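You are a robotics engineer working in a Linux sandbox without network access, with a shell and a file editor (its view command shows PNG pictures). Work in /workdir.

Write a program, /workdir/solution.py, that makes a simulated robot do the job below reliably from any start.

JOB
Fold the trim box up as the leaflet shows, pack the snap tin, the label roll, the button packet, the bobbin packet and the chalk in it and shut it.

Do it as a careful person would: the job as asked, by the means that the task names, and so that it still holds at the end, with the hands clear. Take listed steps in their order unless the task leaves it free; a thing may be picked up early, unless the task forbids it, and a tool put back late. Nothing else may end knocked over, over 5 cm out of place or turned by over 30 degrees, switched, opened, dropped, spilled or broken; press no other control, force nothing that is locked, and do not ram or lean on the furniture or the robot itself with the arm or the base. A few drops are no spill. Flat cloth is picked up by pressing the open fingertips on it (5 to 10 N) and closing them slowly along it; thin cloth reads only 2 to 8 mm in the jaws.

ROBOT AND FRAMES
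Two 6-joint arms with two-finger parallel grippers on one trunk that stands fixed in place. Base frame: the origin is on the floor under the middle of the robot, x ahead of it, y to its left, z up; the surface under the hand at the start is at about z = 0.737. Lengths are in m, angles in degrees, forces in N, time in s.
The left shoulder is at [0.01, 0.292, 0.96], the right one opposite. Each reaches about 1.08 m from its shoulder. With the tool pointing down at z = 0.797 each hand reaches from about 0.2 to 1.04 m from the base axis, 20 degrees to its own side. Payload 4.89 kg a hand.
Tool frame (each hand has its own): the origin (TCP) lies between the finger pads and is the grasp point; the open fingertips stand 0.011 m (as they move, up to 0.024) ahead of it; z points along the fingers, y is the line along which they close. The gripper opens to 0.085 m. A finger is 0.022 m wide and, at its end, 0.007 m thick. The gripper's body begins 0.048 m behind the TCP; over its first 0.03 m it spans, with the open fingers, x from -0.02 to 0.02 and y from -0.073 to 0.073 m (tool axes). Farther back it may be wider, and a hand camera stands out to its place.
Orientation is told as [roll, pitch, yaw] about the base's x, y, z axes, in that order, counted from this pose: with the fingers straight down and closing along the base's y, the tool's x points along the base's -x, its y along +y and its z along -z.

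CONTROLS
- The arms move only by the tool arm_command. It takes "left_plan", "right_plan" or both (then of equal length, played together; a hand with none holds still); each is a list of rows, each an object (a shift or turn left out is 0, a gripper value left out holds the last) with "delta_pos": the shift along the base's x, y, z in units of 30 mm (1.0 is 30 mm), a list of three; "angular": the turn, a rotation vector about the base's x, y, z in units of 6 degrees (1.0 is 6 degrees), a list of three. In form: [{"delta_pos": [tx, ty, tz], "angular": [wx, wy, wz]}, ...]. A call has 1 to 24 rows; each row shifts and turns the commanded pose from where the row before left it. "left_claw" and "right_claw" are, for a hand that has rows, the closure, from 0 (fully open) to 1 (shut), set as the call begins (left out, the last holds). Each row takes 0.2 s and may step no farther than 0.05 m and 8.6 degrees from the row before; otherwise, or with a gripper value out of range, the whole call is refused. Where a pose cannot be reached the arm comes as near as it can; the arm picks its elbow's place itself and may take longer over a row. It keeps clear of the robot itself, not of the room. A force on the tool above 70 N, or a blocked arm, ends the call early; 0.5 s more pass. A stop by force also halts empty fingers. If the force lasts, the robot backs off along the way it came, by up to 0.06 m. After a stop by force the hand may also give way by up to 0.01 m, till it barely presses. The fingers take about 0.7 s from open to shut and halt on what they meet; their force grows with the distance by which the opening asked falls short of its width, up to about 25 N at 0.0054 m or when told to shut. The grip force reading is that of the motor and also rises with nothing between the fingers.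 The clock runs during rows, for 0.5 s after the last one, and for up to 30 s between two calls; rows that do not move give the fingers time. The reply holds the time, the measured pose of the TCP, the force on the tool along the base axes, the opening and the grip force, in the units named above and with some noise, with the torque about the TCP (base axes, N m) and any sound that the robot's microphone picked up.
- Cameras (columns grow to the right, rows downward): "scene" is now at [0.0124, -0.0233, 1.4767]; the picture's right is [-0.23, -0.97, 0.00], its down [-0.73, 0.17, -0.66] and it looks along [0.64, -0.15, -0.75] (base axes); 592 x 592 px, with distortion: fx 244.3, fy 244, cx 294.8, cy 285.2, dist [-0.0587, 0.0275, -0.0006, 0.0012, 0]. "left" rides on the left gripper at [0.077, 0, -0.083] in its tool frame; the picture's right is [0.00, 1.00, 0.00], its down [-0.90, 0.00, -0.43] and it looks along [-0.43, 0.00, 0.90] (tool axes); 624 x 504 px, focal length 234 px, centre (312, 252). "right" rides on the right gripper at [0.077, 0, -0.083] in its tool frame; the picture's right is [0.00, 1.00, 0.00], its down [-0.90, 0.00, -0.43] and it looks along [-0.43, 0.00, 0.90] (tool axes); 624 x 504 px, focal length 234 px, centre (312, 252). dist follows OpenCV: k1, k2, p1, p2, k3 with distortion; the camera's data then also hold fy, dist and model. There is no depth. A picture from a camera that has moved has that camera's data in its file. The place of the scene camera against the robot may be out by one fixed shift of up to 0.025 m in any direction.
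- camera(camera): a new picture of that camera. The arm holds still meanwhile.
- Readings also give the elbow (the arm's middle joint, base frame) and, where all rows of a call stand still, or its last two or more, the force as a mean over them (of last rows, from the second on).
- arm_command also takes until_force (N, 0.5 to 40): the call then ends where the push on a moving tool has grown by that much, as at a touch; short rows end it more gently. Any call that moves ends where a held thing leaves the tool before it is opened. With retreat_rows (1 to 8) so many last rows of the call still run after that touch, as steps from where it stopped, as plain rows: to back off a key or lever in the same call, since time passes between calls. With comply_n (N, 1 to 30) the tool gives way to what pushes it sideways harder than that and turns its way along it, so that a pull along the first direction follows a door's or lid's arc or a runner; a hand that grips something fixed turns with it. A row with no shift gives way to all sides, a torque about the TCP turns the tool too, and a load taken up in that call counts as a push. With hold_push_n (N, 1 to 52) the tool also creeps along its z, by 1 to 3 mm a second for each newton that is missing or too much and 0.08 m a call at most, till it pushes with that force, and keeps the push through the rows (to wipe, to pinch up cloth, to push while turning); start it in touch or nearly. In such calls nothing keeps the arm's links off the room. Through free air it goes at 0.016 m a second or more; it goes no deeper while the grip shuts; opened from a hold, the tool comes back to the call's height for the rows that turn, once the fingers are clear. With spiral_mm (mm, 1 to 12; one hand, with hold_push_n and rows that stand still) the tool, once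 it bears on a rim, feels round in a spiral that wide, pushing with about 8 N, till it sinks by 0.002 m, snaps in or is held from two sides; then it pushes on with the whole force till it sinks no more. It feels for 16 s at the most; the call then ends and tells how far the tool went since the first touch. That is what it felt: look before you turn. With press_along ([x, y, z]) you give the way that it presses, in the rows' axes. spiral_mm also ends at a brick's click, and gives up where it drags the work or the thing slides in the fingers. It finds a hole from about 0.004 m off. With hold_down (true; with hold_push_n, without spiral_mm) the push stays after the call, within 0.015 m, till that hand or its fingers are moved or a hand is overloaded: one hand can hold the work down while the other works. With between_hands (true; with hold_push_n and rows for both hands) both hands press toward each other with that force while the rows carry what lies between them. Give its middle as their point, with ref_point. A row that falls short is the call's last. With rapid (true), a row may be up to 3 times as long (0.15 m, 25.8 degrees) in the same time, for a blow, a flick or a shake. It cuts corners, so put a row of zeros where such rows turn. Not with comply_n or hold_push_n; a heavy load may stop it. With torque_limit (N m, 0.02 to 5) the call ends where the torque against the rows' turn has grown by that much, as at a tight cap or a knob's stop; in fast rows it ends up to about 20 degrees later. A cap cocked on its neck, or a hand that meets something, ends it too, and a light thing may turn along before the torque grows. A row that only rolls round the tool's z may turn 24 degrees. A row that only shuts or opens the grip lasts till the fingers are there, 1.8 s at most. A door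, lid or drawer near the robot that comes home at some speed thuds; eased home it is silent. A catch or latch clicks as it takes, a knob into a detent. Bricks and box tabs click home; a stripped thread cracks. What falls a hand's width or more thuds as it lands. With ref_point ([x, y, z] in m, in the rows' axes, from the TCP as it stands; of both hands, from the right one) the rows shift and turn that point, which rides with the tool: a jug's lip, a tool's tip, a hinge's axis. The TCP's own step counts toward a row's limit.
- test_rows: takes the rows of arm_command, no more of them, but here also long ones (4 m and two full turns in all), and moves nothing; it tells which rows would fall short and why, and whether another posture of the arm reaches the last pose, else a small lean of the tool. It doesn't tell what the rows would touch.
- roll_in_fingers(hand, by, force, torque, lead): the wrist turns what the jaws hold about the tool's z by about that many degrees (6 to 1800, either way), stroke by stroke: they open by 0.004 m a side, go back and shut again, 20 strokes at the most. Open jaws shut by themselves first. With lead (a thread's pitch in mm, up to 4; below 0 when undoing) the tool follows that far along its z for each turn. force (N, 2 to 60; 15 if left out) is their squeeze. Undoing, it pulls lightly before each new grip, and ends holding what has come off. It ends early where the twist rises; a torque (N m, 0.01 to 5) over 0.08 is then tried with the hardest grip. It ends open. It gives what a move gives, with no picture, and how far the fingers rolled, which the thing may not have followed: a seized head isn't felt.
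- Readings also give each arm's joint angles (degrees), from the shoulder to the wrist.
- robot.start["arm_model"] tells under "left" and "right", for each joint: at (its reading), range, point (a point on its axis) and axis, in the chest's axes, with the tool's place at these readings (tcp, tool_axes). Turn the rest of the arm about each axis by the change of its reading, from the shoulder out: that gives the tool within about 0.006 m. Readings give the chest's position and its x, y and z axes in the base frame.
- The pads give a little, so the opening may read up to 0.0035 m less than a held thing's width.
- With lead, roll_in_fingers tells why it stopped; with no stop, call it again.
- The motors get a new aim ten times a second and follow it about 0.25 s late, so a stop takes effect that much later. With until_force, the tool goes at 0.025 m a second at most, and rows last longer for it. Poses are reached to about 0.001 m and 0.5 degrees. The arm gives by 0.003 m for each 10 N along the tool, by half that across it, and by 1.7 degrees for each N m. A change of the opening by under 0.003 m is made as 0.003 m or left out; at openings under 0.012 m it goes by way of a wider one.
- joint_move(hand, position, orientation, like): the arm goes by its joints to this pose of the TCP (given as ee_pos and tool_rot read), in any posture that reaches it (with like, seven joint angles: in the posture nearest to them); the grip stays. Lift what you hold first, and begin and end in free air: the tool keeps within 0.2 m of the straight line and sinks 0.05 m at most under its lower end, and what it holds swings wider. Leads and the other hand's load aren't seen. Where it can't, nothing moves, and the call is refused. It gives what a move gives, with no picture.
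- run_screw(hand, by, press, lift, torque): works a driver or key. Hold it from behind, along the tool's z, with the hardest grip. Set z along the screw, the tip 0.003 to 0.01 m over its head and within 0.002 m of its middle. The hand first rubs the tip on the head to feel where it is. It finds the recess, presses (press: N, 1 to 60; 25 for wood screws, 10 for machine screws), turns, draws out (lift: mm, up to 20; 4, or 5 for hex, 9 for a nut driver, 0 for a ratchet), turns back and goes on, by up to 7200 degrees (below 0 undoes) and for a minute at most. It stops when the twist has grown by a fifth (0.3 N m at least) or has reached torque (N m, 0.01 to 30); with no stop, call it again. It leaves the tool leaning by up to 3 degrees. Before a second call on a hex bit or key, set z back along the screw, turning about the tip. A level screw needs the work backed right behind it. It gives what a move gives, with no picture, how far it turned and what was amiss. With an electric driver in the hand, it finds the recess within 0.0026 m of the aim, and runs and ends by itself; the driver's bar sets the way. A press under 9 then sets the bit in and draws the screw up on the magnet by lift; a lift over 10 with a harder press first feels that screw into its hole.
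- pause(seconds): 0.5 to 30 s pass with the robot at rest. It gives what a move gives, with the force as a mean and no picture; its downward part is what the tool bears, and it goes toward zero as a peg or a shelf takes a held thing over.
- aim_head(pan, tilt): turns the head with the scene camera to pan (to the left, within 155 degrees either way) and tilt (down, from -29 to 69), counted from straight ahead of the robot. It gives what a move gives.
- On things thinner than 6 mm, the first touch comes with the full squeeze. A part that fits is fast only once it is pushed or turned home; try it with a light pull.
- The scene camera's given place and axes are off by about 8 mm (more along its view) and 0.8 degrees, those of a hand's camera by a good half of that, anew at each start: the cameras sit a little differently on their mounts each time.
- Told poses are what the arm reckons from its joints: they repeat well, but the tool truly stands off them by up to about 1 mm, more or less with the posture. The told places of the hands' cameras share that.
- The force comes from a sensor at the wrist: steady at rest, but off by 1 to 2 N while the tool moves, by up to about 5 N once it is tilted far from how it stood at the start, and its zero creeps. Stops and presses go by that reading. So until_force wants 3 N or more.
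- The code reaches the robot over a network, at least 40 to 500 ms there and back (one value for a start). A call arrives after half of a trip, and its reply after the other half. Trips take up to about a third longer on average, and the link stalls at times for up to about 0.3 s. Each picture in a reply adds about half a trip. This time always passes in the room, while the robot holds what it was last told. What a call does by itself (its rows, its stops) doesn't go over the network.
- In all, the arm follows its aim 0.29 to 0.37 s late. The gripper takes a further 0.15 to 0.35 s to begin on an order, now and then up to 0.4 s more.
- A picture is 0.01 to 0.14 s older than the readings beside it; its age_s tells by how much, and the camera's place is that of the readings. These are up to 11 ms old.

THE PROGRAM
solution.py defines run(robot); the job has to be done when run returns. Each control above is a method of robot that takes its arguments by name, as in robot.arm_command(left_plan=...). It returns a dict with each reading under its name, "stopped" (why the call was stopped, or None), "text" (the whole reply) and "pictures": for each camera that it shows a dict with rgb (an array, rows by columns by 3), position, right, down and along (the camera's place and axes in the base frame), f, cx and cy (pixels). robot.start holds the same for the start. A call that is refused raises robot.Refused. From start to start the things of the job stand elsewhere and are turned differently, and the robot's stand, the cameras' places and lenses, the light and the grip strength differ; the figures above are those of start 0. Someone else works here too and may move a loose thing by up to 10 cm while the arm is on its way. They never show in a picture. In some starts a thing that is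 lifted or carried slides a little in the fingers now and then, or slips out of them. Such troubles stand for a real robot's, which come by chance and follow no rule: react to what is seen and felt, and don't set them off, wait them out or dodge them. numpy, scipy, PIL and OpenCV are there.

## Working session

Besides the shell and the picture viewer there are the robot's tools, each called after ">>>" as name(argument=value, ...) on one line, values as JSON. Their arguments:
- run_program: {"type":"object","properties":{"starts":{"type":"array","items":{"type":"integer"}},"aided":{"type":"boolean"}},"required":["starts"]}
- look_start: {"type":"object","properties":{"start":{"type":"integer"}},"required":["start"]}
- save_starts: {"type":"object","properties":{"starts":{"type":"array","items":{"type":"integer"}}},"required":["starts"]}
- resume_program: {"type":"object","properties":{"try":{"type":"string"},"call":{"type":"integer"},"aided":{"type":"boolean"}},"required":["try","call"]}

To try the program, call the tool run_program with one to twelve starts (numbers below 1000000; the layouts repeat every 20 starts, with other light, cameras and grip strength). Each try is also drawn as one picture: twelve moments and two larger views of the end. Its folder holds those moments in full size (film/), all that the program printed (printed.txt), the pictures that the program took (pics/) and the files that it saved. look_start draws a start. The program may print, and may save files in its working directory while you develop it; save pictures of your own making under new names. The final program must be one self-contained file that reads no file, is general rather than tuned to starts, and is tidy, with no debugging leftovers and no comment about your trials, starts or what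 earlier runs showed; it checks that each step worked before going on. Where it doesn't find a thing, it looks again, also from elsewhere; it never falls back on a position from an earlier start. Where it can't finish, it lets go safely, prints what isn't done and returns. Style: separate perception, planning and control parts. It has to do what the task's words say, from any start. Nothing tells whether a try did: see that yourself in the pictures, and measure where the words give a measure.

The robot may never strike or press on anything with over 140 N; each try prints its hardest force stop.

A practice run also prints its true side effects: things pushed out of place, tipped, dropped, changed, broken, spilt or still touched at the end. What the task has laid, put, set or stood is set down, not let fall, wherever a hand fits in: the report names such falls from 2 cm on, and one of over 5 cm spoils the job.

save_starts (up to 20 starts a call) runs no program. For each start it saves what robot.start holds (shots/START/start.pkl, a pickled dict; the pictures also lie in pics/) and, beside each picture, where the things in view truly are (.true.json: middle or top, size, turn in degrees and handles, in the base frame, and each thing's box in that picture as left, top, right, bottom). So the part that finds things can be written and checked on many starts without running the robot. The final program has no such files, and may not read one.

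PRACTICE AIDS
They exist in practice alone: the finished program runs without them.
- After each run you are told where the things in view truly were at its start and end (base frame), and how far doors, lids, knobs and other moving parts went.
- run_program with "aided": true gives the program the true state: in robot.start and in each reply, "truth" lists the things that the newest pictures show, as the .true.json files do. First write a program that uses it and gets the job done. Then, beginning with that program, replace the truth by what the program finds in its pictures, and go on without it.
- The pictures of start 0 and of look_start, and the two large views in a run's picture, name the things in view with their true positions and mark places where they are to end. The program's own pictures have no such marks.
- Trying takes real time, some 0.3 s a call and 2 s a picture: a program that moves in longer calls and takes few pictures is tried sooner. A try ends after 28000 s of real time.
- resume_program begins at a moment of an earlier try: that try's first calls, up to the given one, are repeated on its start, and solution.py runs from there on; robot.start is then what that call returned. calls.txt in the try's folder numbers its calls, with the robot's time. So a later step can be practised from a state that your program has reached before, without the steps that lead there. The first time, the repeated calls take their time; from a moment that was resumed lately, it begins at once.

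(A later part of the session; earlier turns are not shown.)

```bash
            raise Interrupted(f"the {kind.name} slipped out of the fingers")
        if hand.aim[2] > target.tip[2] + 70:
            hand.go(target.tip + 60 * Z, step=25)
        hand.go(target.tip - 2 * Z, step=5, until_force=5)
        log('  set down', hand.tip - target.tip, hand.push, hand.width)  #DEV
        hand.grip(grasp.width + 6)
        self.place.things[kind] = Thing(kind, vec(*target.tip[:2], self.place.box["z"]),
                                        self.place.things[kind].yaw + spin_of(target.axes) - spin_of(grasp.axes))
        hand.go(target.tip - 20 * target.axes[:, 2], target.hover(), step=30)
        self.rig.settle(hand)
        view = self.place.view(hand.name)
        if self.place.note_things(view, [kind], tracking=True):
            raise Interrupted(f"the {kind.name} is not where it was set down")
        return view

    def attempt(self, kind, grasp, choose_target):
        """One try at moving a thing. After a mishap the hand lets go and the thing is found again."""
        try:
            seen = self.look_at(kind, grasp)
            target = seen and choose_target(seen)
            return target and self.carry(kind, seen, target)
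        except Interrupted as mishap:
            print(f"{kind.name}: {mishap}")
            log('MISHAP', mishap)  #DEV
            grasp.hand.grip(min(grasp.width + 12, OPEN))
            grasp.hand.rise(self.place.box["z"] + 130)
            self.rig.settle(grasp.hand)
            if self.place.note_things(self.place.view(grasp.hand.name), [kind]):
                self.place.find_things([kind])
            return None

    def any_grasp(self, kind):
        grasps = grasps_of(self.place.things[kind], self.rig.hands, (0, 12, -12, 24, -24, 36, -36))
        return choose_grasp(grasps, self.place.obstacles(kind))

    def set_aside(self, kind, goal):
        place, (grasp, _) = self.place, self.any_grasp(kind)
        if grasp is None:
            raise Unfinished(f"the {kind.name} is out of reach")
        log('set aside', kind.name, grasp.hand.name, grasp.axes[:, 2], self.any_grasp(kind)[1])  #DEV
        others = [thing for thing in place.things.values() if thing.kind != kind]
        self.attempt(kind, grasp, lambda seen: choose_spot(seen, others, place.box, goal, place.table))

    def clear_way(self, goal, margin=0):
        """Move away whatever lies in the box's way or too near it. True if anything had to move."""
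        for count in range(12):
            near = [kind for kind, thing in self.place.things.items()
                    if free_of_work(thing.place, self.place.box, goal) < margin and not self.place.inside(thing)]
            if not near:
                return count > 0
            self.set_aside(max(near, key=lambda kind: self.any_grasp(kind)[1]), goal)
        raise Unfinished("the things could not be cleared from around the box")

    def pack(self, kind):
        place = self.place
        for _ in range(7):
            if place.inside(place.things[kind]):
                return
            grasps = [grasp for grasp in grasps_of(place.things[kind], self.rig.hands, [0])
                      if grasp.width == kind.width]
            grasp, room = choose_grasp(grasps, place.obstacles(kind))
            if room < 3:
                self.set_aside(kind, place.box)
                continue
            log('pack', kind.name, grasp.hand.name, room)  #DEV
            packed = list(filter(place.inside, place.things.values()))
            view = self.attempt(kind, grasp, lambda seen: choose_slot(kind, seen, place.box, packed))
            fit = view and place.refit([view])
            if fit and fit.matched > 20 and fit.clash < 0.3:
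                place.believe(fit.box)
            elif fit:
                place.inspect()
        raise Unfinished(f"the {kind.name} could not be packed")


class Job:
    """The steps of the leaflet, each one checked and, where needed, tried again."""

    def __init__(self, robot):
        self.rig = Rig(robot)
        self.place = Workplace(self.rig)
        self.carrier = Carrier(self.place)

    def steps(self):
        return [("find the box and the things", self.survey),
                ("fold up the sides", self.fold_sides),
                ("fold in the front ears", self.fold_front_ears),
                ("roll the front wall over and lock it", self.roll_front),
                ("fold in the back ears", self.fold_back_ears),
                ("fold up the lid's wings", self.fold_wings),
                ("fold up the lid's flap", self.fold_flap),
                ("raise the back wall", self.raise_back),
                ("pack the things", self.pack),
                ("shut the lid", self.shut)]

    def perform(self, name, step):
        for _ in range(4):
            log('=====', name, 't=%.0f' % DEV['t'])  #DEV
            try:
                if step():
                    return
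            except Interrupted as mishap:
                print(f"{name}: {mishap}")
                log('MISHAP', mishap)  #DEV
                self.place.inspect()
        raise Unfinished("the step did not work in several tries")

    def let_go(self):
        self.rig.frame = self.place.box.frame
        for hand in self.rig.hands:
            hand.rise(150)

    def survey(self):
        self.place.survey()
        self.settle_box(always=True)
        return True

    def settle_box(self, always=False):
        """See that the box lies where both hands can work all round it, with nothing near."""
        place = self.place
        arms = [hand.arm for hand in place.hands]
        if always or not workable(place.box, arms, place.table):
            goal = choose_work_pose(place.box, place.things.values(), arms, place.table)
            log('goal', goal['x'], goal['y'], goal['yaw'], work_room(goal, arms, place.table))  #DEV
            for _ in range(8):
                if self.carrier.clear_way(goal) or always:
                    place.inspect()
                always = False
                if not self.drag(goal):
                    break
        if self.carrier.clear_way(place.box, margin=-10):
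            place.inspect()

    def drag(self, goal):
        """Slide the box toward the goal under both hands' fingertips. False if it is there."""
        place, force = self.place, 20
        ends = vec(0, -165 if place.box["top"] < 10 else -45, CARD), vec(0, 275, CARD)
        spin = (goal["yaw"] - place.box["yaw"]) * goal.frame.side
        shifts = [place.box.frame.from_base(goal.frame.to_base(end)) - end for end in ends]
        log('drag', *shifts)  #DEV
        if max(map(norm, shifts)) < 9:
            return False
        self.rig.move({hand: [end + 90 * Z, end + 25 * Z] for hand, end in zip(place.hands, ends)})
        self.rig.move({hand: [end, end + hand.give(-force * Z)] for hand, end in zip(place.hands, ends)}, step=7)
        self.rig.move({hand: [(hand.aim + 1.05 * shift + hand.give(0.4 * force * shift / max(norm(shift), 5)),
                               turn(spin * Z) @ hand.axes)] for hand, shift in zip(place.hands, shifts)}, step=6)
        place.inspect()
        return True

    def fold_pair(self, part, hand, spin, hold, fold, least):
        """Fold up the near and the far panel of a pair, till both stand at `least` or more."""
        place = self.place
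        self.settle_box()
        hold()
        names = [name for name in (f"near {part}", f"far {part}") if place.box[name] < least]
        try:
            for name in names:
                fold(name)
        finally:
            place.inspect(names)
        return min(place.box[name] for name in names) >= least

    def fold_sides(self):
        place, (front, rear) = self.place, self.place.hands

        def fold(name):
            place.glance(front, (vec(0, -90, 100), tool(FROM_FRONT)))
            crease = Crease.of(name, -30, WALL)
            if place.box[name] < 60:
                prise_up(front, crease, FROM_FRONT, 33)
                fold_over(front, crease, 156, moment=420, dwell=10)
            else:
                press_crease(front, crease, FROM_FRONT, 157)
            place.box.update({name: 89, name.replace("side", "front ear"): -22, name.replace("side", "back ear"): -22})

        return self.fold_pair("side", front, FROM_FRONT,
                              lambda: hold_down(rear, vec(0, 45, CARD), tool(FROM_LID, -30), 45), fold, 86)

    def fold_ears(self, end, hand, top):
        names = {side: f"{SIDES[side]} {'back' if end > 0 else 'front'} ear" for side in SIDES}
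        for side, name in names.items():
            if self.place.box[name] < 62:
                sweep_ear(hand, side, end, top)
                self.place.box[name] = 78
        view = self.place.inspect()[end > 0]
        for name in names.values():
            angle, clearness = ear_angle(view, self.place.box, name)
            log('  ear', name, angle, clearness)  #DEV
        return True

    def fold_front_ears(self):
        front, rear = self.place.hands
        self.settle_box()
        hold_down(rear, vec(0, 45, CARD), tool(FROM_LID, -30), 45)
        self.place.glance(front)
        return self.fold_ears(-1, front, 150)

    def roll_front(self):
        place, (front, rear) = self.place, self.place.hands
        self.settle_box()
        hold_down(rear, vec(0, 45, CARD), tool(FROM_LID, -30), 45)
        place.glance(front)
        if place.box["inner"] < 45:
            prise_up(front, Crease.of("top", 0, WALL_TOP + INNER_WALL), 0, 42, grip=13)
            roll_wall(front)
        push_wall_home(front, rear)
        place.box.update(front=88, top=85, inner=95, **{f"{side} front ear": 90 for side in SIDES.values()})
        place.glance(front, vec(0, -60, 110))
        press_on(front, vec(0, -79, RIM), (15, 30))
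        place.inspect(["front"], top=90, inner=90)
        return self.rig.clicks >= 2 and place.box["front"] > 80

    def fold_back_ears(self):
        front, rear = self.place.hands
        self.settle_box()
        hold_down(front, vec(0, -35, CARD), tool(FROM_FRONT, 15), 25)
        self.place.glance(rear)
        return self.fold_ears(1, rear, 155)

    def hold_lid(self):
        front, rear = self.place.hands
        rear.go(vec(0, 290, 110))
        hold_down(front, vec(0, 170, CARD), tool(FROM_FRONT, 30), 45)

    def fold_wings(self):
        place, rear = self.place, self.place.hands[1]

        def fold(name):
            place.glance(rear, (vec(0, 285, 100), tool(FROM_LID)))
            crease = Crease.of(name, 245, WING)
            if place.box[name] < 45:
                prise_up(rear, crease, FROM_LID, 36)
                fold_over(rear, crease, 120)
            press_crease(rear, crease, FROM_LID, 157)
            place.box[name] = 93

        return self.fold_pair("wing", rear, FROM_LID, self.hold_lid, fold, 88)

    def fold_flap(self):
        place, rear = self.place, self.place.hands[1]
        self.settle_box()
        self.hold_lid()
        place.glance(rear)
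        crease = Crease.of("flap", 0, FLAP)
        prise_up(rear, crease, 0, 36)
        fold_over(rear, crease, 115, lean=16.5)
        place.inspect(["flap"], flap=56)
        return place.box["flap"] > 42

    def raise_back(self):
        place, (front, rear) = self.place, self.place.hands
        hold_down(front, vec(0, 0, CARD), tool(FROM_FRONT, 30), 30)
        place.glance(rear)
        if place.box["back"] < 18:
            lift_lid(rear, place.box)
            place.inspect(["back"], back=28)
            if place.box["back"] < 18:
                return False
            hold_down(front, vec(0, 0, CARD), tool(FROM_FRONT, 30), 30)
        reach_under_lid(rear, place.box["back"] + place.box["lid"])
        swing = [behind_lid(rear, back, lid, 125, lean)
                 for back, lid, lean in ((32, 0, 50), (50, 3, 45), (70, 6, 40), (90, 9, 35))]
        rear.go(*swing, step=15)
        say('raised', rear, only='')  #DEV
        self.rig.wait(3)
        rear.go(*swing[::-1], vec(0, 320, swing[0][0][2]), (vec(0, 330, 230), tool(FROM_LID, -20)), step=25)
        place.inspect(["back"], back=45)
        return place.box["back"] > 30

    def pack(self):
        for kind in KINDS:
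            self.carrier.pack(kind)
        self.place.park(*self.place.hands)
        self.place.inspect()
        front = self.place.hands[0]
        view = self.place.glance(front, vec(0, 20, 130))
        missing = self.place.note_things(view, KINDS, tracking=True)
        if missing:
            self.place.find_things(missing)
        return all(map(self.place.inside, self.place.things.values()))

    def shut(self):
        place, (front, rear) = self.place, self.place.hands
        hold_down(front, vec(0, -75.5, RIM), tool(FROM_FRONT, 40), 20)
        shut_lid(front, rear, place.box["back"] + place.box["lid"])
        place.inspect(["lid"], back=88, lid=93, flap=85, **{f"{side} back ear": 90 for side in SIDES.values()})
        return place.box["back"] + place.box["lid"] > 176


def run(robot):
    robot = Spy(robot)  #DEV
    job = Job(robot)
    steps = job.steps()
    steps = dev_steps(job, steps)  #DEV
    try:
        while steps:
            job.perform(*steps[0])
            steps.pop(0)
            dev_save(job, steps)  #DEV
        print("The box is folded, packed and shut.")
    except (Unfinished, Interrupted, robot.Refused) as reason:
        print(f"Stopped: {reason}. Not done: {'; '.join(name for name, _ in steps)}.")
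        log('GAVE UP', reason)  #DEV
    job.let_go()
    dev_end(job)  #DEV
E
cat >> src/dev.py <<'E'
TN={'front':'front wall','top':'wall top','inner':'inner wall','back':'back wall','lid':'lid','flap':'lid flap'}
def true_angle(box,name,T=None):
    T=DEV['truth'] if T is None else T
    if name in TN: n=TN[name]
    else:
        a,b=name.split(' ',1); n=('left' if (a=='near')==(box.frame.side>0) else 'right')+' '+b.replace('wing','lid wing')
    return T.get('trim box '+n,{}).get('now')
def log_box(box):
    p=true_pose(); o=''
    for n in CREASES:
        t=true_angle(box,n); last=DEV.setdefault('ang',{}).get(n,(0,0))
        if abs(box[n]-last[0])>2.5 or (t is not None and abs(t-last[1])>1.5):
            o+=' %s=%.0f/%s'%(''.join(w[0] for w in n.split()) if ' ' in n else n,box[n],'?' if t is None else '%.0f'%t); DEV['ang'][n]=(box[n],last[1] if t is None else t)
    log('  box %.0f %.0f %.1f'%(box['x'],box['y'],box['yaw']),'' if p is None else 'err%s'%wrap(vec(box['x'],box['y'],box['z'],box['yaw'])-p),o)
def log_things(found,tracking):
    o=[]
    for k,g in found.items():
        T=DEV['truth'].get(k.name)
        o.append('%s:%s'%(k.name[:6],'NONE' if g is None else g.place[:2].round() if T is None else '%.0f,%.0f,%.0f%s'%(*(g.place-1000*np.array(T['centre']))[:2],0 if k.round else wrap(g.yaw-T['yaw'],180),' TILT%d'%T['tilt'] if T['tilt']>2 else '')))
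    log('  things',*o)
def dev_save(job,steps):
    p=job.place; job.rig.wait(.5)
    pickle.dump(dict(n=DEV['n'],left=len(steps),box=dict(p.box),mounts=p.mounts,things=[(k.name,t.place,t.yaw) for k,t in p.things.items()],table={k:v.astype('f2') if k!='clutter' else v.astype('f4') for k,v in p.table.__dict__.items()},clicks=job.rig.clicks),open('state_%d.pkl'%(10-len(steps)),'wb'))
STATE=None; UPTO=99
def dev_steps(job,steps):
    steps=steps[:UPTO]
    if STATE is None: return steps
    import base64,zlib
    S=pickle.loads(zlib.decompress(base64.b64decode(STATE))); p=job.place; DEV['n']=S['n']
    p.mounts=S['mounts']; p.believe(Box(S['box'])); K={k.name:k for k in KINDS}; p.things={K[n]:Thing(K[n],a,b) for n,a,b in S['things']}
    p.table=Table.__new__(Table); p.table.__dict__.update({k:v.astype(float) for k,v in S['table'].items()}); job.rig.clicks=S['clicks']
    return steps[10-S['left']:]
def dev_end(job):
    if not DEV['truth']: return
    job.place.park(*job.rig.hands); job.rig.wait(10); job.place.view('scene'); p=true_pose(); f=Frame(p[:3],p[3]) if p is not None else job.place.box.frame
    log('END t=%.0f cpu=%.0f'%(DEV['t'],time.process_time()),true_angles())
E
dev/build.sh && python3 -m pyflakes solution.py 2>&1 | head
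```

```text
1826 solution.py
python3.13: No module named pyflakescat: src/devrun.py: No such file or directory
```

```bash
cd /workdir && touch src/devrun.py && cat dev/build.sh && wc -l src/*.py && cat src/1_base.py src/1b_models.py
```

```text
#!/bin/bash
cd /workdir
P=$(ls src/[0-9]*.py)
if [ "$1" = final ]; then cat $P | grep -v '#DEV' > solution.py
else cat $P src/dev.py ${1:-src/devrun.py} > solution.py; fi
python3 -m py_compile solution.py && wc -l solution.py
   79 src/1_base.py
  133 src/1b_models.py
  238 src/2_see.py
   93 src/2b_see.py
   25 src/2c_see.py
  206 src/3_plan.py
  154 src/4_control.py
  264 src/5_skills.py
  517 src/6_job.py
  117 src/dev.py
    0 src/devrun.py
 1826 total
"""Fold the trim box, pack the five things into it and shut it.

Lengths are in mm, angles in degrees and forces in N. The box frame lies on the table under the
middle of the box's base: x runs across the box away from the robot, y from the front wall to the
lid. The parts of the file are: geometry, models, perception, planning, control, skills, the job.
"""
from collections import namedtuple

import cv2
import numpy as np
from scipy import ndimage
from scipy.spatial.transform import Rotation


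# ======================================================================================= geometry

X, Y, Z = np.eye(3)


def vec(*values):
    return np.array(values, float)


def sind(angle):
    return np.sin(np.radians(angle))


def cosd(angle):
    return np.cos(np.radians(angle))


def norm(vectors):
    return np.linalg.norm(vectors, axis=-1)


def wrap(angle, period=360):
    return (angle + period / 2) % period - period / 2


def turn(rotvec):
    """The rotation matrix of a rotation vector in degrees."""
    return cv2.Rodrigues(np.radians(rotvec))[0]


def turn_between(start, end):
    return Rotation.from_matrix(end @ start.T).as_rotvec(degrees=True)


def tool(spin=0.0, lean=0.0):
    """Tool axes with the fingers down, spun about the vertical and then leant about x."""
    return turn(lean * X) @ turn(spin * Z) @ np.diag([-1.0, 1.0, -1.0])


def spin_of(axes):
    return np.degrees(np.arctan2(-axes[1, 0] - axes[0, 1], axes[1, 1] - axes[0, 0]))


class Frame:
    """A frame on the table. It is mirrored where needed to keep x pointing away from the robot."""

    def __init__(self, origin, yaw=0.0):
        self.origin = np.array(origin, float)
        self.side = 1 if cosd(yaw) >= 0 else -1
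        self.axes = turn(yaw * Z) @ np.diag([self.side, 1.0, 1.0])
        self.mirror = np.diag([1.0, self.side, 1.0])

    def to_base(self, points):
        return self.origin + points @ self.axes.T

    def from_base(self, points):
        return (points - self.origin) @ self.axes

    def pose_to_base(self, point, axes):
        return self.to_base(point), self.axes @ axes @ self.mirror

    def pose_from_base(self, point, axes):
        return self.from_base(point), self.axes.T @ axes @ self.mirror


# ========================================================================================= models

OPEN = 85.0            # the gripper's widest opening
FINGER = 11.0          # half a finger's width
CARD = 3.0             # the card's thickness; the creases run in its middle plane
HALF_WIDTH = 91.5      # half the base, across and along the box
HALF_LENGTH = 86.5
WALL = 48.0            # each panel's length from its crease
WALL_TOP = 7.0
INNER_WALL = 44.5
LID = 163.1
FLAP = 39.4
WING = 39.5
EAR_ROOT = 83.0        # |y| of the ears' creases
WING_ROOT = 87.0       # |x| of the wings' creases
RIM = WALL + CARD      # the height of the folded box

Panel = namedtuple("Panel", "parent crease outward outline")


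def blank_panels():
    """The flat blank: each panel's parent, a point on its crease, its direction and its outline."""
    def across(*half):
        return list(half) + [(-x, y) for x, y in reversed(half)]

    wide, long = HALF_WIDTH, HALF_LENGTH
    wall, rim = long + WALL, wide + WALL
    top, lid = wall + WALL_TOP, wall + LID
    inner = top + INNER_WALL
    panels = {
        "base": Panel(None, None, None, across((wide, -long), (wide, long))),
        "front": Panel("base", -long * Y, -Y, across((wide, -wall), (wide, -long))),
        "top": Panel("front", -wall * Y, -Y, across((88.5, -top), (88.5, -wall))),
        "inner": Panel("top", -top * Y, -Y, across((35, -inner), (35, -inner - 3), (67, -inner - 3),
                                                   (67, -inner), (86.5, -inner), (88.5, -top))),
        "back": Panel("base", long * Y, Y, across((wide, long), (wide, wall))),
        "lid": Panel("back", wall * Y, Y, across((WING_ROOT, wall), (WING_ROOT, lid))),
        "flap": Panel("lid", lid * Y, Y, across((82, lid), (70, lid + FLAP))),
    }
    for side, name in ((-1, "near"), (1, "far")):
        def beside(*outline):
            return [(side * x, y) for x, y in outline[::side]]

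        panels[f"{name} side"] = Panel("base", side * wide * X, side * X, beside(
            (wide, -EAR_ROOT), (rim, -EAR_ROOT), (rim, EAR_ROOT), (wide, EAR_ROOT)))
        panels[f"{name} front ear"] = Panel(f"{name} side", -EAR_ROOT * Y, -Y, beside(
            (94, -EAR_ROOT), (94, -142), (127, -142), (137, -122), (137, -EAR_ROOT)))
        panels[f"{name} back ear"] = Panel(f"{name} side", EAR_ROOT * Y, Y, beside(
            (94, EAR_ROOT), (137, EAR_ROOT), (137, 119), (127, 139), (94, 139)))
        panels[f"{name} wing"] = Panel("lid", side * WING_ROOT * X, side * X, beside(
            (WING_ROOT, 137), (101, 146), (114, 160), (126.5, 183), (126.5, 275), (WING_ROOT, 291)))
    return panels


PANELS = blank_panels()
CREASES = [name for name in PANELS if name != "base"]

Kind = namedtuple("Kind", "name length width height round colour")

KINDS = [
    Kind("snap tin", 52, 52, 19, True, "navy"),
    Kind("label roll", 50, 50, 20, True, "white"),
    Kind("button packet", 60, 42, 20, False, "red"),
    Kind("bobbin packet", 70, 30, 21, False, "green"),
    Kind("chalk", 55, 48, 17, False, "yellow"),
]
TIN_PRINT = 0.8        # the share of the tin's diameter that is printed navy


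class Thing(namedtuple("Thing", "kind place yaw")):
    """A thing to pack; `place` is the middle of its underside in the base frame."""

    def surface(self):
        """Points on its top and around its sides."""
        rim = rim_of(self.kind)[0] @ turn(self.yaw * Z).T
        top = self.kind.height * Z
        return self.place + np.vstack([rim + top / 3, rim + top, rim / 2 + top])


def rim_of(kind):
    """Points round the foot of a thing that lies along x, and their outward normals."""
    if kind.round:
        angles = np.arange(0, 360, 9)
        normals = np.stack([cosd(angles), sind(angles), 0 * angles], 1)
        return normals * kind.width / 2, normals
    normals = np.repeat([X, Y, -X, -Y], 10, axis=0)
    along = np.cross(Z, normals) * np.tile(np.linspace(-0.95, 0.95, 10), 4)[:, None]
    return (normals + along) * (kind.length / 2, kind.width / 2, 0), normals


def finger_reach(opening):
    """How far the fingertips stand ahead of the TCP."""
    return np.sqrt(57.5 ** 2 - (opening / 2 - 5.5) ** 2) - 33.0


class Arm:
    """An arm's kinematics: how far it can reach and how it gives under load."""

    def __init__(self, model, chest):
        self.joints = [index for index, axis in enumerate(model["axis"]) if np.any(axis)]
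        self.angles = np.array(model["at"])[self.joints]
        self.points = (np.array(model["point"])[self.joints] + chest) * 1000
        self.axes = np.array(model["axis"])[self.joints]
        self.tcp = (np.array(model["tcp"]) + chest) * 1000
        self.along = np.array(model["tool_axes"][2])
        across = self.axes[1]
        links = np.diff(self.points, axis=0)
        self.span = norm(np.cross(links[1:3], across)).sum()
        self.offset = (self.points[5] - self.points[0]) @ across
        self.wrist, self.hand = norm(links[4]), norm(self.tcp - self.points[5])

    def slack(self, tip, axes):
        """How much farther than this fingertip pose the arm could stretch."""
        centre = tip - axes[:, 2] * (self.hand + finger_reach(OPEN / 2)) - self.points[0]
        pan = np.arctan2(centre[1], centre[0]) - np.arcsin(self.offset / norm(centre[:2]))
        ahead = vec(np.cos(pan), np.sin(pan), 0)
        link = vec(-axes[2, 2], axes[:, 2] @ ahead)
        return self.span - norm(vec(centre @ ahead, centre[2]) - self.wrist * link / norm(link))

    def compliance(self, angles):
        """The fingertips' shift for each newton, as a matrix in the base frame."""
        rotation, shift, points, axes = np.eye(3), np.zeros(3), [], []
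        for angle, point, axis in zip(angles[self.joints] - self.angles, self.points, self.axes):
            points.append(rotation @ point + shift)
            axes.append(rotation @ axis)
            rotation = rotation @ turn(angle * axis)
            shift = points[-1] - rotation @ point
        along = rotation @ self.along
        levers = np.cross(axes, rotation @ self.tcp + shift + finger_reach(0) * along - points) / 1000
        return (0.284 * levers[:3].T @ levers[:3] + 0.857 * levers[3:].T @ levers[3:]
                + 0.194 * np.eye(3) + 0.114 * np.outer(along, along))
```

```bash
cd /workdir && cat src/2_see.py src/2b_see.py
```

```text
# ===================================================================================== perception

# Ranges of warmth log(R/B), greenness log(G/sqrt(RB)) and log brightness, counted from the table's.
COLOURS = {
    "table": ((-0.17, 0.19), (-0.075, 0.075), (-0.9, 0.6)),
    "card": ((0.47, 1.35), (-0.15, 0.17), (-1.6, 1.0)),
    "navy": ((-1.0, 0.02), (-0.35, -0.055), (-1.8, -0.05)),
    "white": ((0.18, 0.47), (-0.1, 0.06), (-0.2, 1.2)),
    "red": ((0.6, 2.5), (-1.2, -0.28), (-1.8, 0.4)),
    "green": ((-0.6, 0.6), (0.24, 1.2), (-1.8, 0.4)),
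    "yellow": ((0.7, 3.5), (0.17, 1.5), (-1.6, 0.6)),
}
CELL = 5.0
GRID = np.stack(np.meshgrid(np.arange(250, 1350, CELL), np.arange(-850, 850, CELL), indexing="ij"), -1)


def grid_index(points):
    """Fractional row and column of points on the table's grid."""
    return (points[..., :2] - GRID[0, 0]) / CELL


def fill(shape, polygons):
    mask = np.zeros(shape, np.float32)
    for polygon in polygons:
        cv2.fillPoly(mask, [np.round(polygon.clip(-9999, 9999) * 16).astype(np.int32)], 1, shift=4)
    return mask


def sample(image, pixels):
    pixels = pixels.astype(np.float32)
    return cv2.remap(image, pixels[..., 0], pixels[..., 1], cv2.INTER_LINEAR)


class View:
    """One picture with its camera. `mount` is the camera's shift and turn from its told place."""

    def __init__(self, picture, mount):
        self.rgb, self.mount = picture["rgb"].astype(np.float32), mount
        self.told_eye = np.array(picture["position"]) * 1000
        self.told_axes = np.array([picture[key] for key in ("right", "down", "along")])
        self.focal = vec(picture["f"], picture.get("fy", picture["f"]))
        self.centre = vec(picture["cx"], picture["cy"]) - 0.5
        self.lens = picture.get("dist", np.zeros(5))
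        red, green, blue = np.log(cv2.GaussianBlur(self.rgb, (0, 0), 0.7) + 8).transpose(2, 0, 1)
        tones = np.stack([red - blue, green - (red + blue) / 2, (red + green + blue) / 3], -1)
        tones -= self.table_tones(tones)
        self.masks = {colour: (cv2.inRange(tones, *zip(*ranges)) > 0).astype(np.float32)
                      for colour, ranges in COLOURS.items()}

    def table_tones(self, tones):
        """The table's colour in this picture: that of the bluish pixels in front of the robot."""
        patch = GRID[50:150, 70:270]
        seen = sample(tones, self.project(np.insert(patch, 2, 740, axis=-1))).reshape(-1, 3)
        seen = seen[(seen[:, 0] < -0.1) & (seen[:, 0] > -0.6) & (abs(seen[:, 1]) < 0.15) & (seen[:, 2] > 4)]
        return np.median(seen, axis=0) if len(seen) > 30 else vec(-0.29, 0.04, 4.8)

    @property
    def eye(self):
        return self.told_eye + self.mount[:3] @ self.told_axes

    def project(self, points):
        local = (points - self.eye) @ (turn(self.mount[3:]) @ self.told_axes).T
        x, y = np.moveaxis(local[..., :2] / np.maximum(local[..., 2:], 1), -1, 0)
        k1, k2, p1, p2, k3 = self.lens
        r = x * x + y * y
        radial = 1 + r * (k1 + r * (k2 + r * k3)) + 2 * (p1 * y + p2 * x)
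        return np.stack([x * radial + p2 * r, y * radial + p1 * r], -1) * self.focal + self.centre

    def onto_plane(self, points, z):
        """Where the rays through these points meet the level z."""
        rays = points - self.eye
        return self.eye + rays * (z - self.eye[2]) / np.minimum(rays[..., 2:], -1)

    def from_above(self, image, z):
        """An image of this view, redrawn on the table's grid at the level z."""
        return sample(image, self.project(np.insert(GRID, 2, z, axis=-1)))


class Box(dict):
    """What is believed of the box: x, y, z and yaw of its base, and the angle of each crease."""

    @classmethod
    def flat(cls, x, y, z, yaw):
        return cls(dict.fromkeys(CREASES, 0.0), x=x, y=y, z=z, yaw=yaw)

    @property
    def frame(self):
        return Frame((self["x"], self["y"], self["z"]), self["yaw"])

    def placings(self):
        """For each panel, the rotation and shift from the flat blank to the base frame."""
        frame = self.frame
        placed = {"base": (frame.axes, frame.origin)}
        for name in CREASES:
            panel = PANELS[name]
            rotation, shift = placed[panel.parent]
            crease = panel.crease + CARD / 2 * Z
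            folded = rotation @ turn(self[name] * vec(panel.outward[1], -panel.outward[0], 0))
            placed[name] = folded, shift + (rotation - folded) @ crease
        return [np.array(part) for part in zip(*placed.values())]

    def place(self, panels, points):
        """Points of the flat blank, each on the panel with the given number, in the base frame."""
        rotations, shifts = self.placings()
        return np.einsum("nij,nj->ni", rotations[panels], points) + shifts[panels]

    def faces(self):
        """All faces of the card, its cut edges included, in the base frame."""
        for panel, rotation, shift in zip(PANELS.values(), *self.placings()):
            under, over = (np.insert(vec(*panel.outline), 2, z, axis=1) @ rotation.T + shift for z in (0, CARD))
            yield from (under, over)
            yield from np.stack([under, over, np.roll(over, 1, 0), np.roll(under, 1, 0)], 1)


def outline_points(spacing=5.0):
    """Points along the panels' outlines: the panel's number, the point and the outline's direction."""
    found = []
    for number, panel in enumerate(PANELS.values()):
        corners = np.insert(vec(*panel.outline), 2, 0, axis=1)
        for start, end in zip(corners, np.roll(corners, -1, 0)):
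            length = norm(end - start)
            along = (end - start) / length
            found += [(number, start + along * at, along) for at in np.arange(3, length - 2, spacing)]
    return [np.array(part) for part in zip(*found)]


OUTLINE = outline_points()
Edges = namedtuple("Edges", "panels points pixels normals")


def expected_edges(view, box):
    """The points of the card's outline that should lie on its silhouette in this view."""
    panels, points, along = OUTLINE
    under, over, ahead = (view.project(box.place(panels, points + shift)) for shift in (0, CARD * Z, along))
    normals = (ahead - under)[:, ::-1] * (1, -1) / (norm(ahead - under)[:, None] + 1e-9)
    drawn = fill(view.rgb.shape[:2], map(view.project, box.faces()))
    found = []
    for outward in (normals, -normals):
        upper = ((over - under) * outward).sum(1, keepdims=True) > 0
        pixels = np.where(upper, over, under)
        clear = sample(1 - drawn, pixels[:, None] + outward[:, None] * vec(2, 4, 6)[:, None]).min(1) > 0.7
        found.append([part[clear] for part in (panels, points + upper * CARD * Z, pixels, outward)])
    return Edges(*map(np.concatenate, zip(*found)))


def seen_edges(view, box, reach):
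    """Match the expected silhouette with card-to-table edges up to `reach` pixels away."""
    edges = expected_edges(view, box)
    if not len(edges.panels):
        return edges

    def profile(image, offsets):
        return sample(image, edges.pixels[:, None] + edges.normals[:, None] * offsets[..., None])

    offsets = np.arange(-reach - 5, reach + 5.0)
    table, card = profile(view.masks["table"], offsets), profile(view.masks["card"], offsets)
    at = np.arange(5, len(offsets) - 4)
    score = (table[:, at + 1] * table[:, at + 2] * table[:, at + 4] * (1 - table[:, at - 1])
             * np.max([card[:, at - depth] for depth in (2, 3, 5)], axis=0))
    best = np.argmax((score > 0.5) * (2 - abs(offsets[at]) / reach), axis=1)
    found = score[np.arange(len(best)), best] > 0.5
    offset, window = offsets[at][best], np.linspace(-2.25, 2.25, 10)
    for _ in range(2):
        colours = profile(view.rgb, offset[:, None] + window)
        contrast = norm(colours - colours[:, -1:])
        covered = (contrast / (contrast[:, :3].mean(1, keepdims=True) + 1e-6)).clip(0, 1)
        offset = offset + 5 * (covered.mean(1) - 0.5)
    pixels = edges.pixels + edges.normals * offset[:, None]
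    return Edges(edges.panels[found], edges.points[found], pixels[found], edges.normals[found])


Fit = namedtuple("Fit", "box doubt matched clash")


def fit_box(views, box, doubts, mounts=(), reaches=(14, 6, 3)):
    """Fit the box's silhouette to the views.

    `doubts` tells which of its values may change, and by about how much; `mounts` lists the camera
    mounts that are fitted along, each with its doubts. The result tells the doubts that remain,
    how many edge points were matched, and the share of them that the pictures contradict.
    """
    box = Box(box)
    unknowns = [(box, key) for key in doubts] + [(mount, index) for mount, _ in mounts for index in range(6)]
    scale = np.concatenate([list(doubts.values())] + [doubt for _, doubt in mounts])
    prior = np.concatenate([[box[key] for key in doubts], np.zeros(6 * len(mounts))])

    def errors(values):
        for (owner, key), value in zip(unknowns, values):
            owner[key] = value
        return np.concatenate([
            ((view.project(box.place(edges.panels, edges.points)) - edges.pixels) * edges.normals).sum(1)
            for view, edges in zip(views, matches)])

    values = vec(*[owner[key] for owner, key in unknowns])
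    for reach in reaches:
        matches = [seen_edges(view, box, reach) for view in views]
        shifted = np.array([errors(values + 0.01 * unit) for unit in np.eye(len(values))])
        error = errors(values)
        slopes = (shifted - error) / 0.01
        for spread in (reach, reach / 2, reach / 4, reach / 4):
            weighted = slopes / (1 + (error / spread) ** 2) ** 2 / 4
            normal = weighted @ slopes.T + np.diag(scale ** -2.0)
            values = values - np.linalg.solve(normal, weighted @ error + (values - prior) / scale ** 2)
            error = errors(values)
    doubt = dict(zip(doubts, np.sqrt(np.diag(np.linalg.inv(normal)))))
    return Fit(box, doubt, int((abs(error) < 1.5).sum()), max(clash(view, box) for view in views))


def clash(view, box, names=PANELS):
    """The share of the silhouette with table just inside it or card just outside it."""
    edges = expected_edges(view, box)
    chosen = np.isin(edges.panels, [list(PANELS).index(name) for name in names])
    if not chosen.any():
        return 0.0
    probes = edges.pixels[chosen, None] + edges.normals[chosen, None] * vec(-3.5, 3.5)[:, None]
    drawn = fill(view.rgb.shape[:2], map(view.project, box.faces()))
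    table, card, drawn = (sample(mask, probes) > 0.5 for mask in (view.masks["table"], view.masks["card"], drawn))
    wrong = (table[:, 0] & drawn[:, 0]) | card[:, 1]
    return wrong.sum() / (wrong.sum() + (card[:, 0] & table[:, 1]).sum() + 3)


def search_box(view, box, turns):
    """The box's rough place anywhere on the table, trying it turned by each of `turns`."""
    seen = view.from_above(view.masks["card"] - view.masks["table"], box["z"])
    half, best = 80, (-np.inf, None)
    for angle in turns:
        tried = Box(box, yaw=box["yaw"] + angle)
        faces = ((view.onto_plane(face, box["z"]) - tried.frame.origin)[:, 1::-1] / CELL + half
                 for face in tried.faces())
        inside = cv2.erode(fill((2 * half + 1,) * 2, faces), np.ones((3, 3)))
        score = cv2.filter2D(seen, -1, 2 * inside - cv2.dilate(inside, np.ones((9, 9))),
                             borderType=cv2.BORDER_CONSTANT)
        if score.max() > best[0]:
            tried["x"], tried["y"] = GRID[np.unravel_index(score.argmax(), score.shape)]
            best = score.max(), tried
    return best[1]


def find_thing(view, kind, level, near=None, within=150):
    """The thing of this kind that lies at the given level, or None if the view does not show it."""
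    mask = view.masks[kind.colour]
    if kind.colour != "white":
        mask = ndimage.binary_fill_holes(mask).astype(np.float32)
    mask = cv2.GaussianBlur(mask, (0, 0), 0.8)
    own, ground = (view.from_above(image, level + kind.height)
                   for image in (mask, view.masks["table"] + view.masks["card"]))
    blobs = ndimage.gaussian_filter(own, 18 / CELL) * ndimage.gaussian_filter(ground, 60 / CELL) ** 2
    if near is not None:
        blobs[norm(GRID - near[:2]) > within] = 0
    peaks = (blobs == ndimage.maximum_filter(blobs, 7)) & (blobs > 0.02)
    starts = GRID[peaks][np.argsort(-blobs[peaks])[:16]]
    things = [fit_thing(view, mask, kind, vec(*start, level)) for start in starts]
    scores = [likeness(view, thing) for thing in things]
    DEV['scores'] = sorted([round(float(score), 2) for score in scores])[::-1][:2]  #DEV
    return things[np.argmax(scores)] if max(scores, default=0) > 0.5 else None


def silhouette(view, kind, places, yaw):
    """Points on the outline of a thing's colour, for each of the places, and their normals."""
    rim, normals = (part @ turn(yaw * Z).T for part in rim_of(kind))
    if kind.colour == "navy":
        return places[:, None] + rim * TIN_PRINT + kind.height * Z, normals
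    foot = places[:, None] + rim
    hidden = ((view.eye - foot) * normals).sum(-1, keepdims=True) < 0
    return foot + hidden * kind.height * Z, normals


def fit_thing(view, mask, kind, place):
    """Shift and turn a thing's silhouette till its colour lies inside it and not around it."""
    depths = vec(-6, -3.5, -1.2, 1.2, 3.5, 6) * (1 + norm(place - view.eye) / 2000)
    yaw, steps = 0.0, np.arange(-2, 3)
    for shift, turns in ((7, np.arange(0, 180, 15)), (4, 8 * steps), (1.5, 3 * steps), (0.5, steps)):
        places = place + shift * np.array([(x, y, 0) for x in steps for y in steps])
        yaws = [0.0] if kind.round else yaw + turns
        scores = []
        for angle in yaws:
            points, normals = silhouette(view, kind, places, angle)
            probes = points[:, :, None] + normals[:, None] * depths[:, None]
            seen = sample(mask, view.project(probes.reshape(-1, len(depths), 3)))
            scores.append((seen @ -np.sign(depths)).reshape(len(places), -1).sum(1))
        best = np.unravel_index(np.argmax(scores), np.shape(scores))
        yaw, place = yaws[best[0]], places[best[1]]
    return Thing(kind, place, yaw)


def likeness(view, thing):
    """From 0 to 1: does the thing's colour show on its top, with table or card all round it?"""
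    def share(points, *colours):
        return sum(sample(view.masks[colour], view.project(points[None])).mean() for colour in colours)

    kind = thing.kind
    (outline,), normals = silhouette(view, kind, thing.place[None], thing.yaw)
    around = outline + 11 * normals
    top, rim = thing.place + kind.height * Z, rim_of(kind)[0] @ turn(thing.yaw * Z).T
    if kind.colour == "white":
        on_top = share(top + 0.8 * rim, "white") ** 2 * min(1, 2 * share(top + 0.2 * rim, "card"))
    else:
        on_top = min(1, 1.4 * share(top + (0.55 if kind.round else 0.75) * rim, kind.colour))
    return on_top * max(0, 1 - 3 * share(around, kind.colour)) * min(1, 2 * share(around, "table", "card"))


class Table:
    """The table top as one view shows it: how far each place is from its edge and from clutter."""

    CLUTTER_HEIGHT = 270

    def __init__(self, view, box, things):
        z = box["z"]
        known = list(box.faces()) + [thing.surface() for thing in things]
        known = [cv2.convexHull(grid_index(view.onto_plane(points, z))[:, ::-1].astype(np.float32))
                 for points in known]
        free = (view.from_above(view.masks["table"], z) > 0.5) | ndimage.binary_dilation(
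            fill(GRID.shape[:2], known), iterations=3)
        parts, _ = ndimage.label(ndimage.binary_opening(ndimage.binary_closing(free, iterations=3), iterations=6))
        free = parts == np.argmax(np.bincount(parts.ravel())[1:]) + 1
        top = fill(free.shape, [cv2.convexHull(np.argwhere(free)[:, ::-1].astype(np.float32))]) > 0
        in_front = np.maximum.accumulate(top[::-1])[::-1] & ~top
        clutter = ndimage.binary_opening(~(free | in_front), iterations=2)
        self.to_edge = ndimage.distance_transform_edt(top, CELL) - ndimage.distance_transform_edt(~top, CELL)
        self.to_clutter = ndimage.distance_transform_edt(~clutter, CELL)
        depth = ndimage.distance_transform_edt(clutter, CELL)
        self.clutter = np.vstack([np.insert(GRID[abs(depth - CELL - height / 6) < 0.6 * CELL][::2], 2, z + height, 1)
                                  for height in range(10, self.CLUTTER_HEIGHT, 25)])

    def edge_gap(self, points):
        return ndimage.map_coordinates(self.to_edge, grid_index(points).T, order=1, mode="nearest").T

    def clutter_gap(self, points):
        return ndimage.map_coordinates(self.to_clutter, grid_index(points).T, order=1, mode="nearest").T
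```

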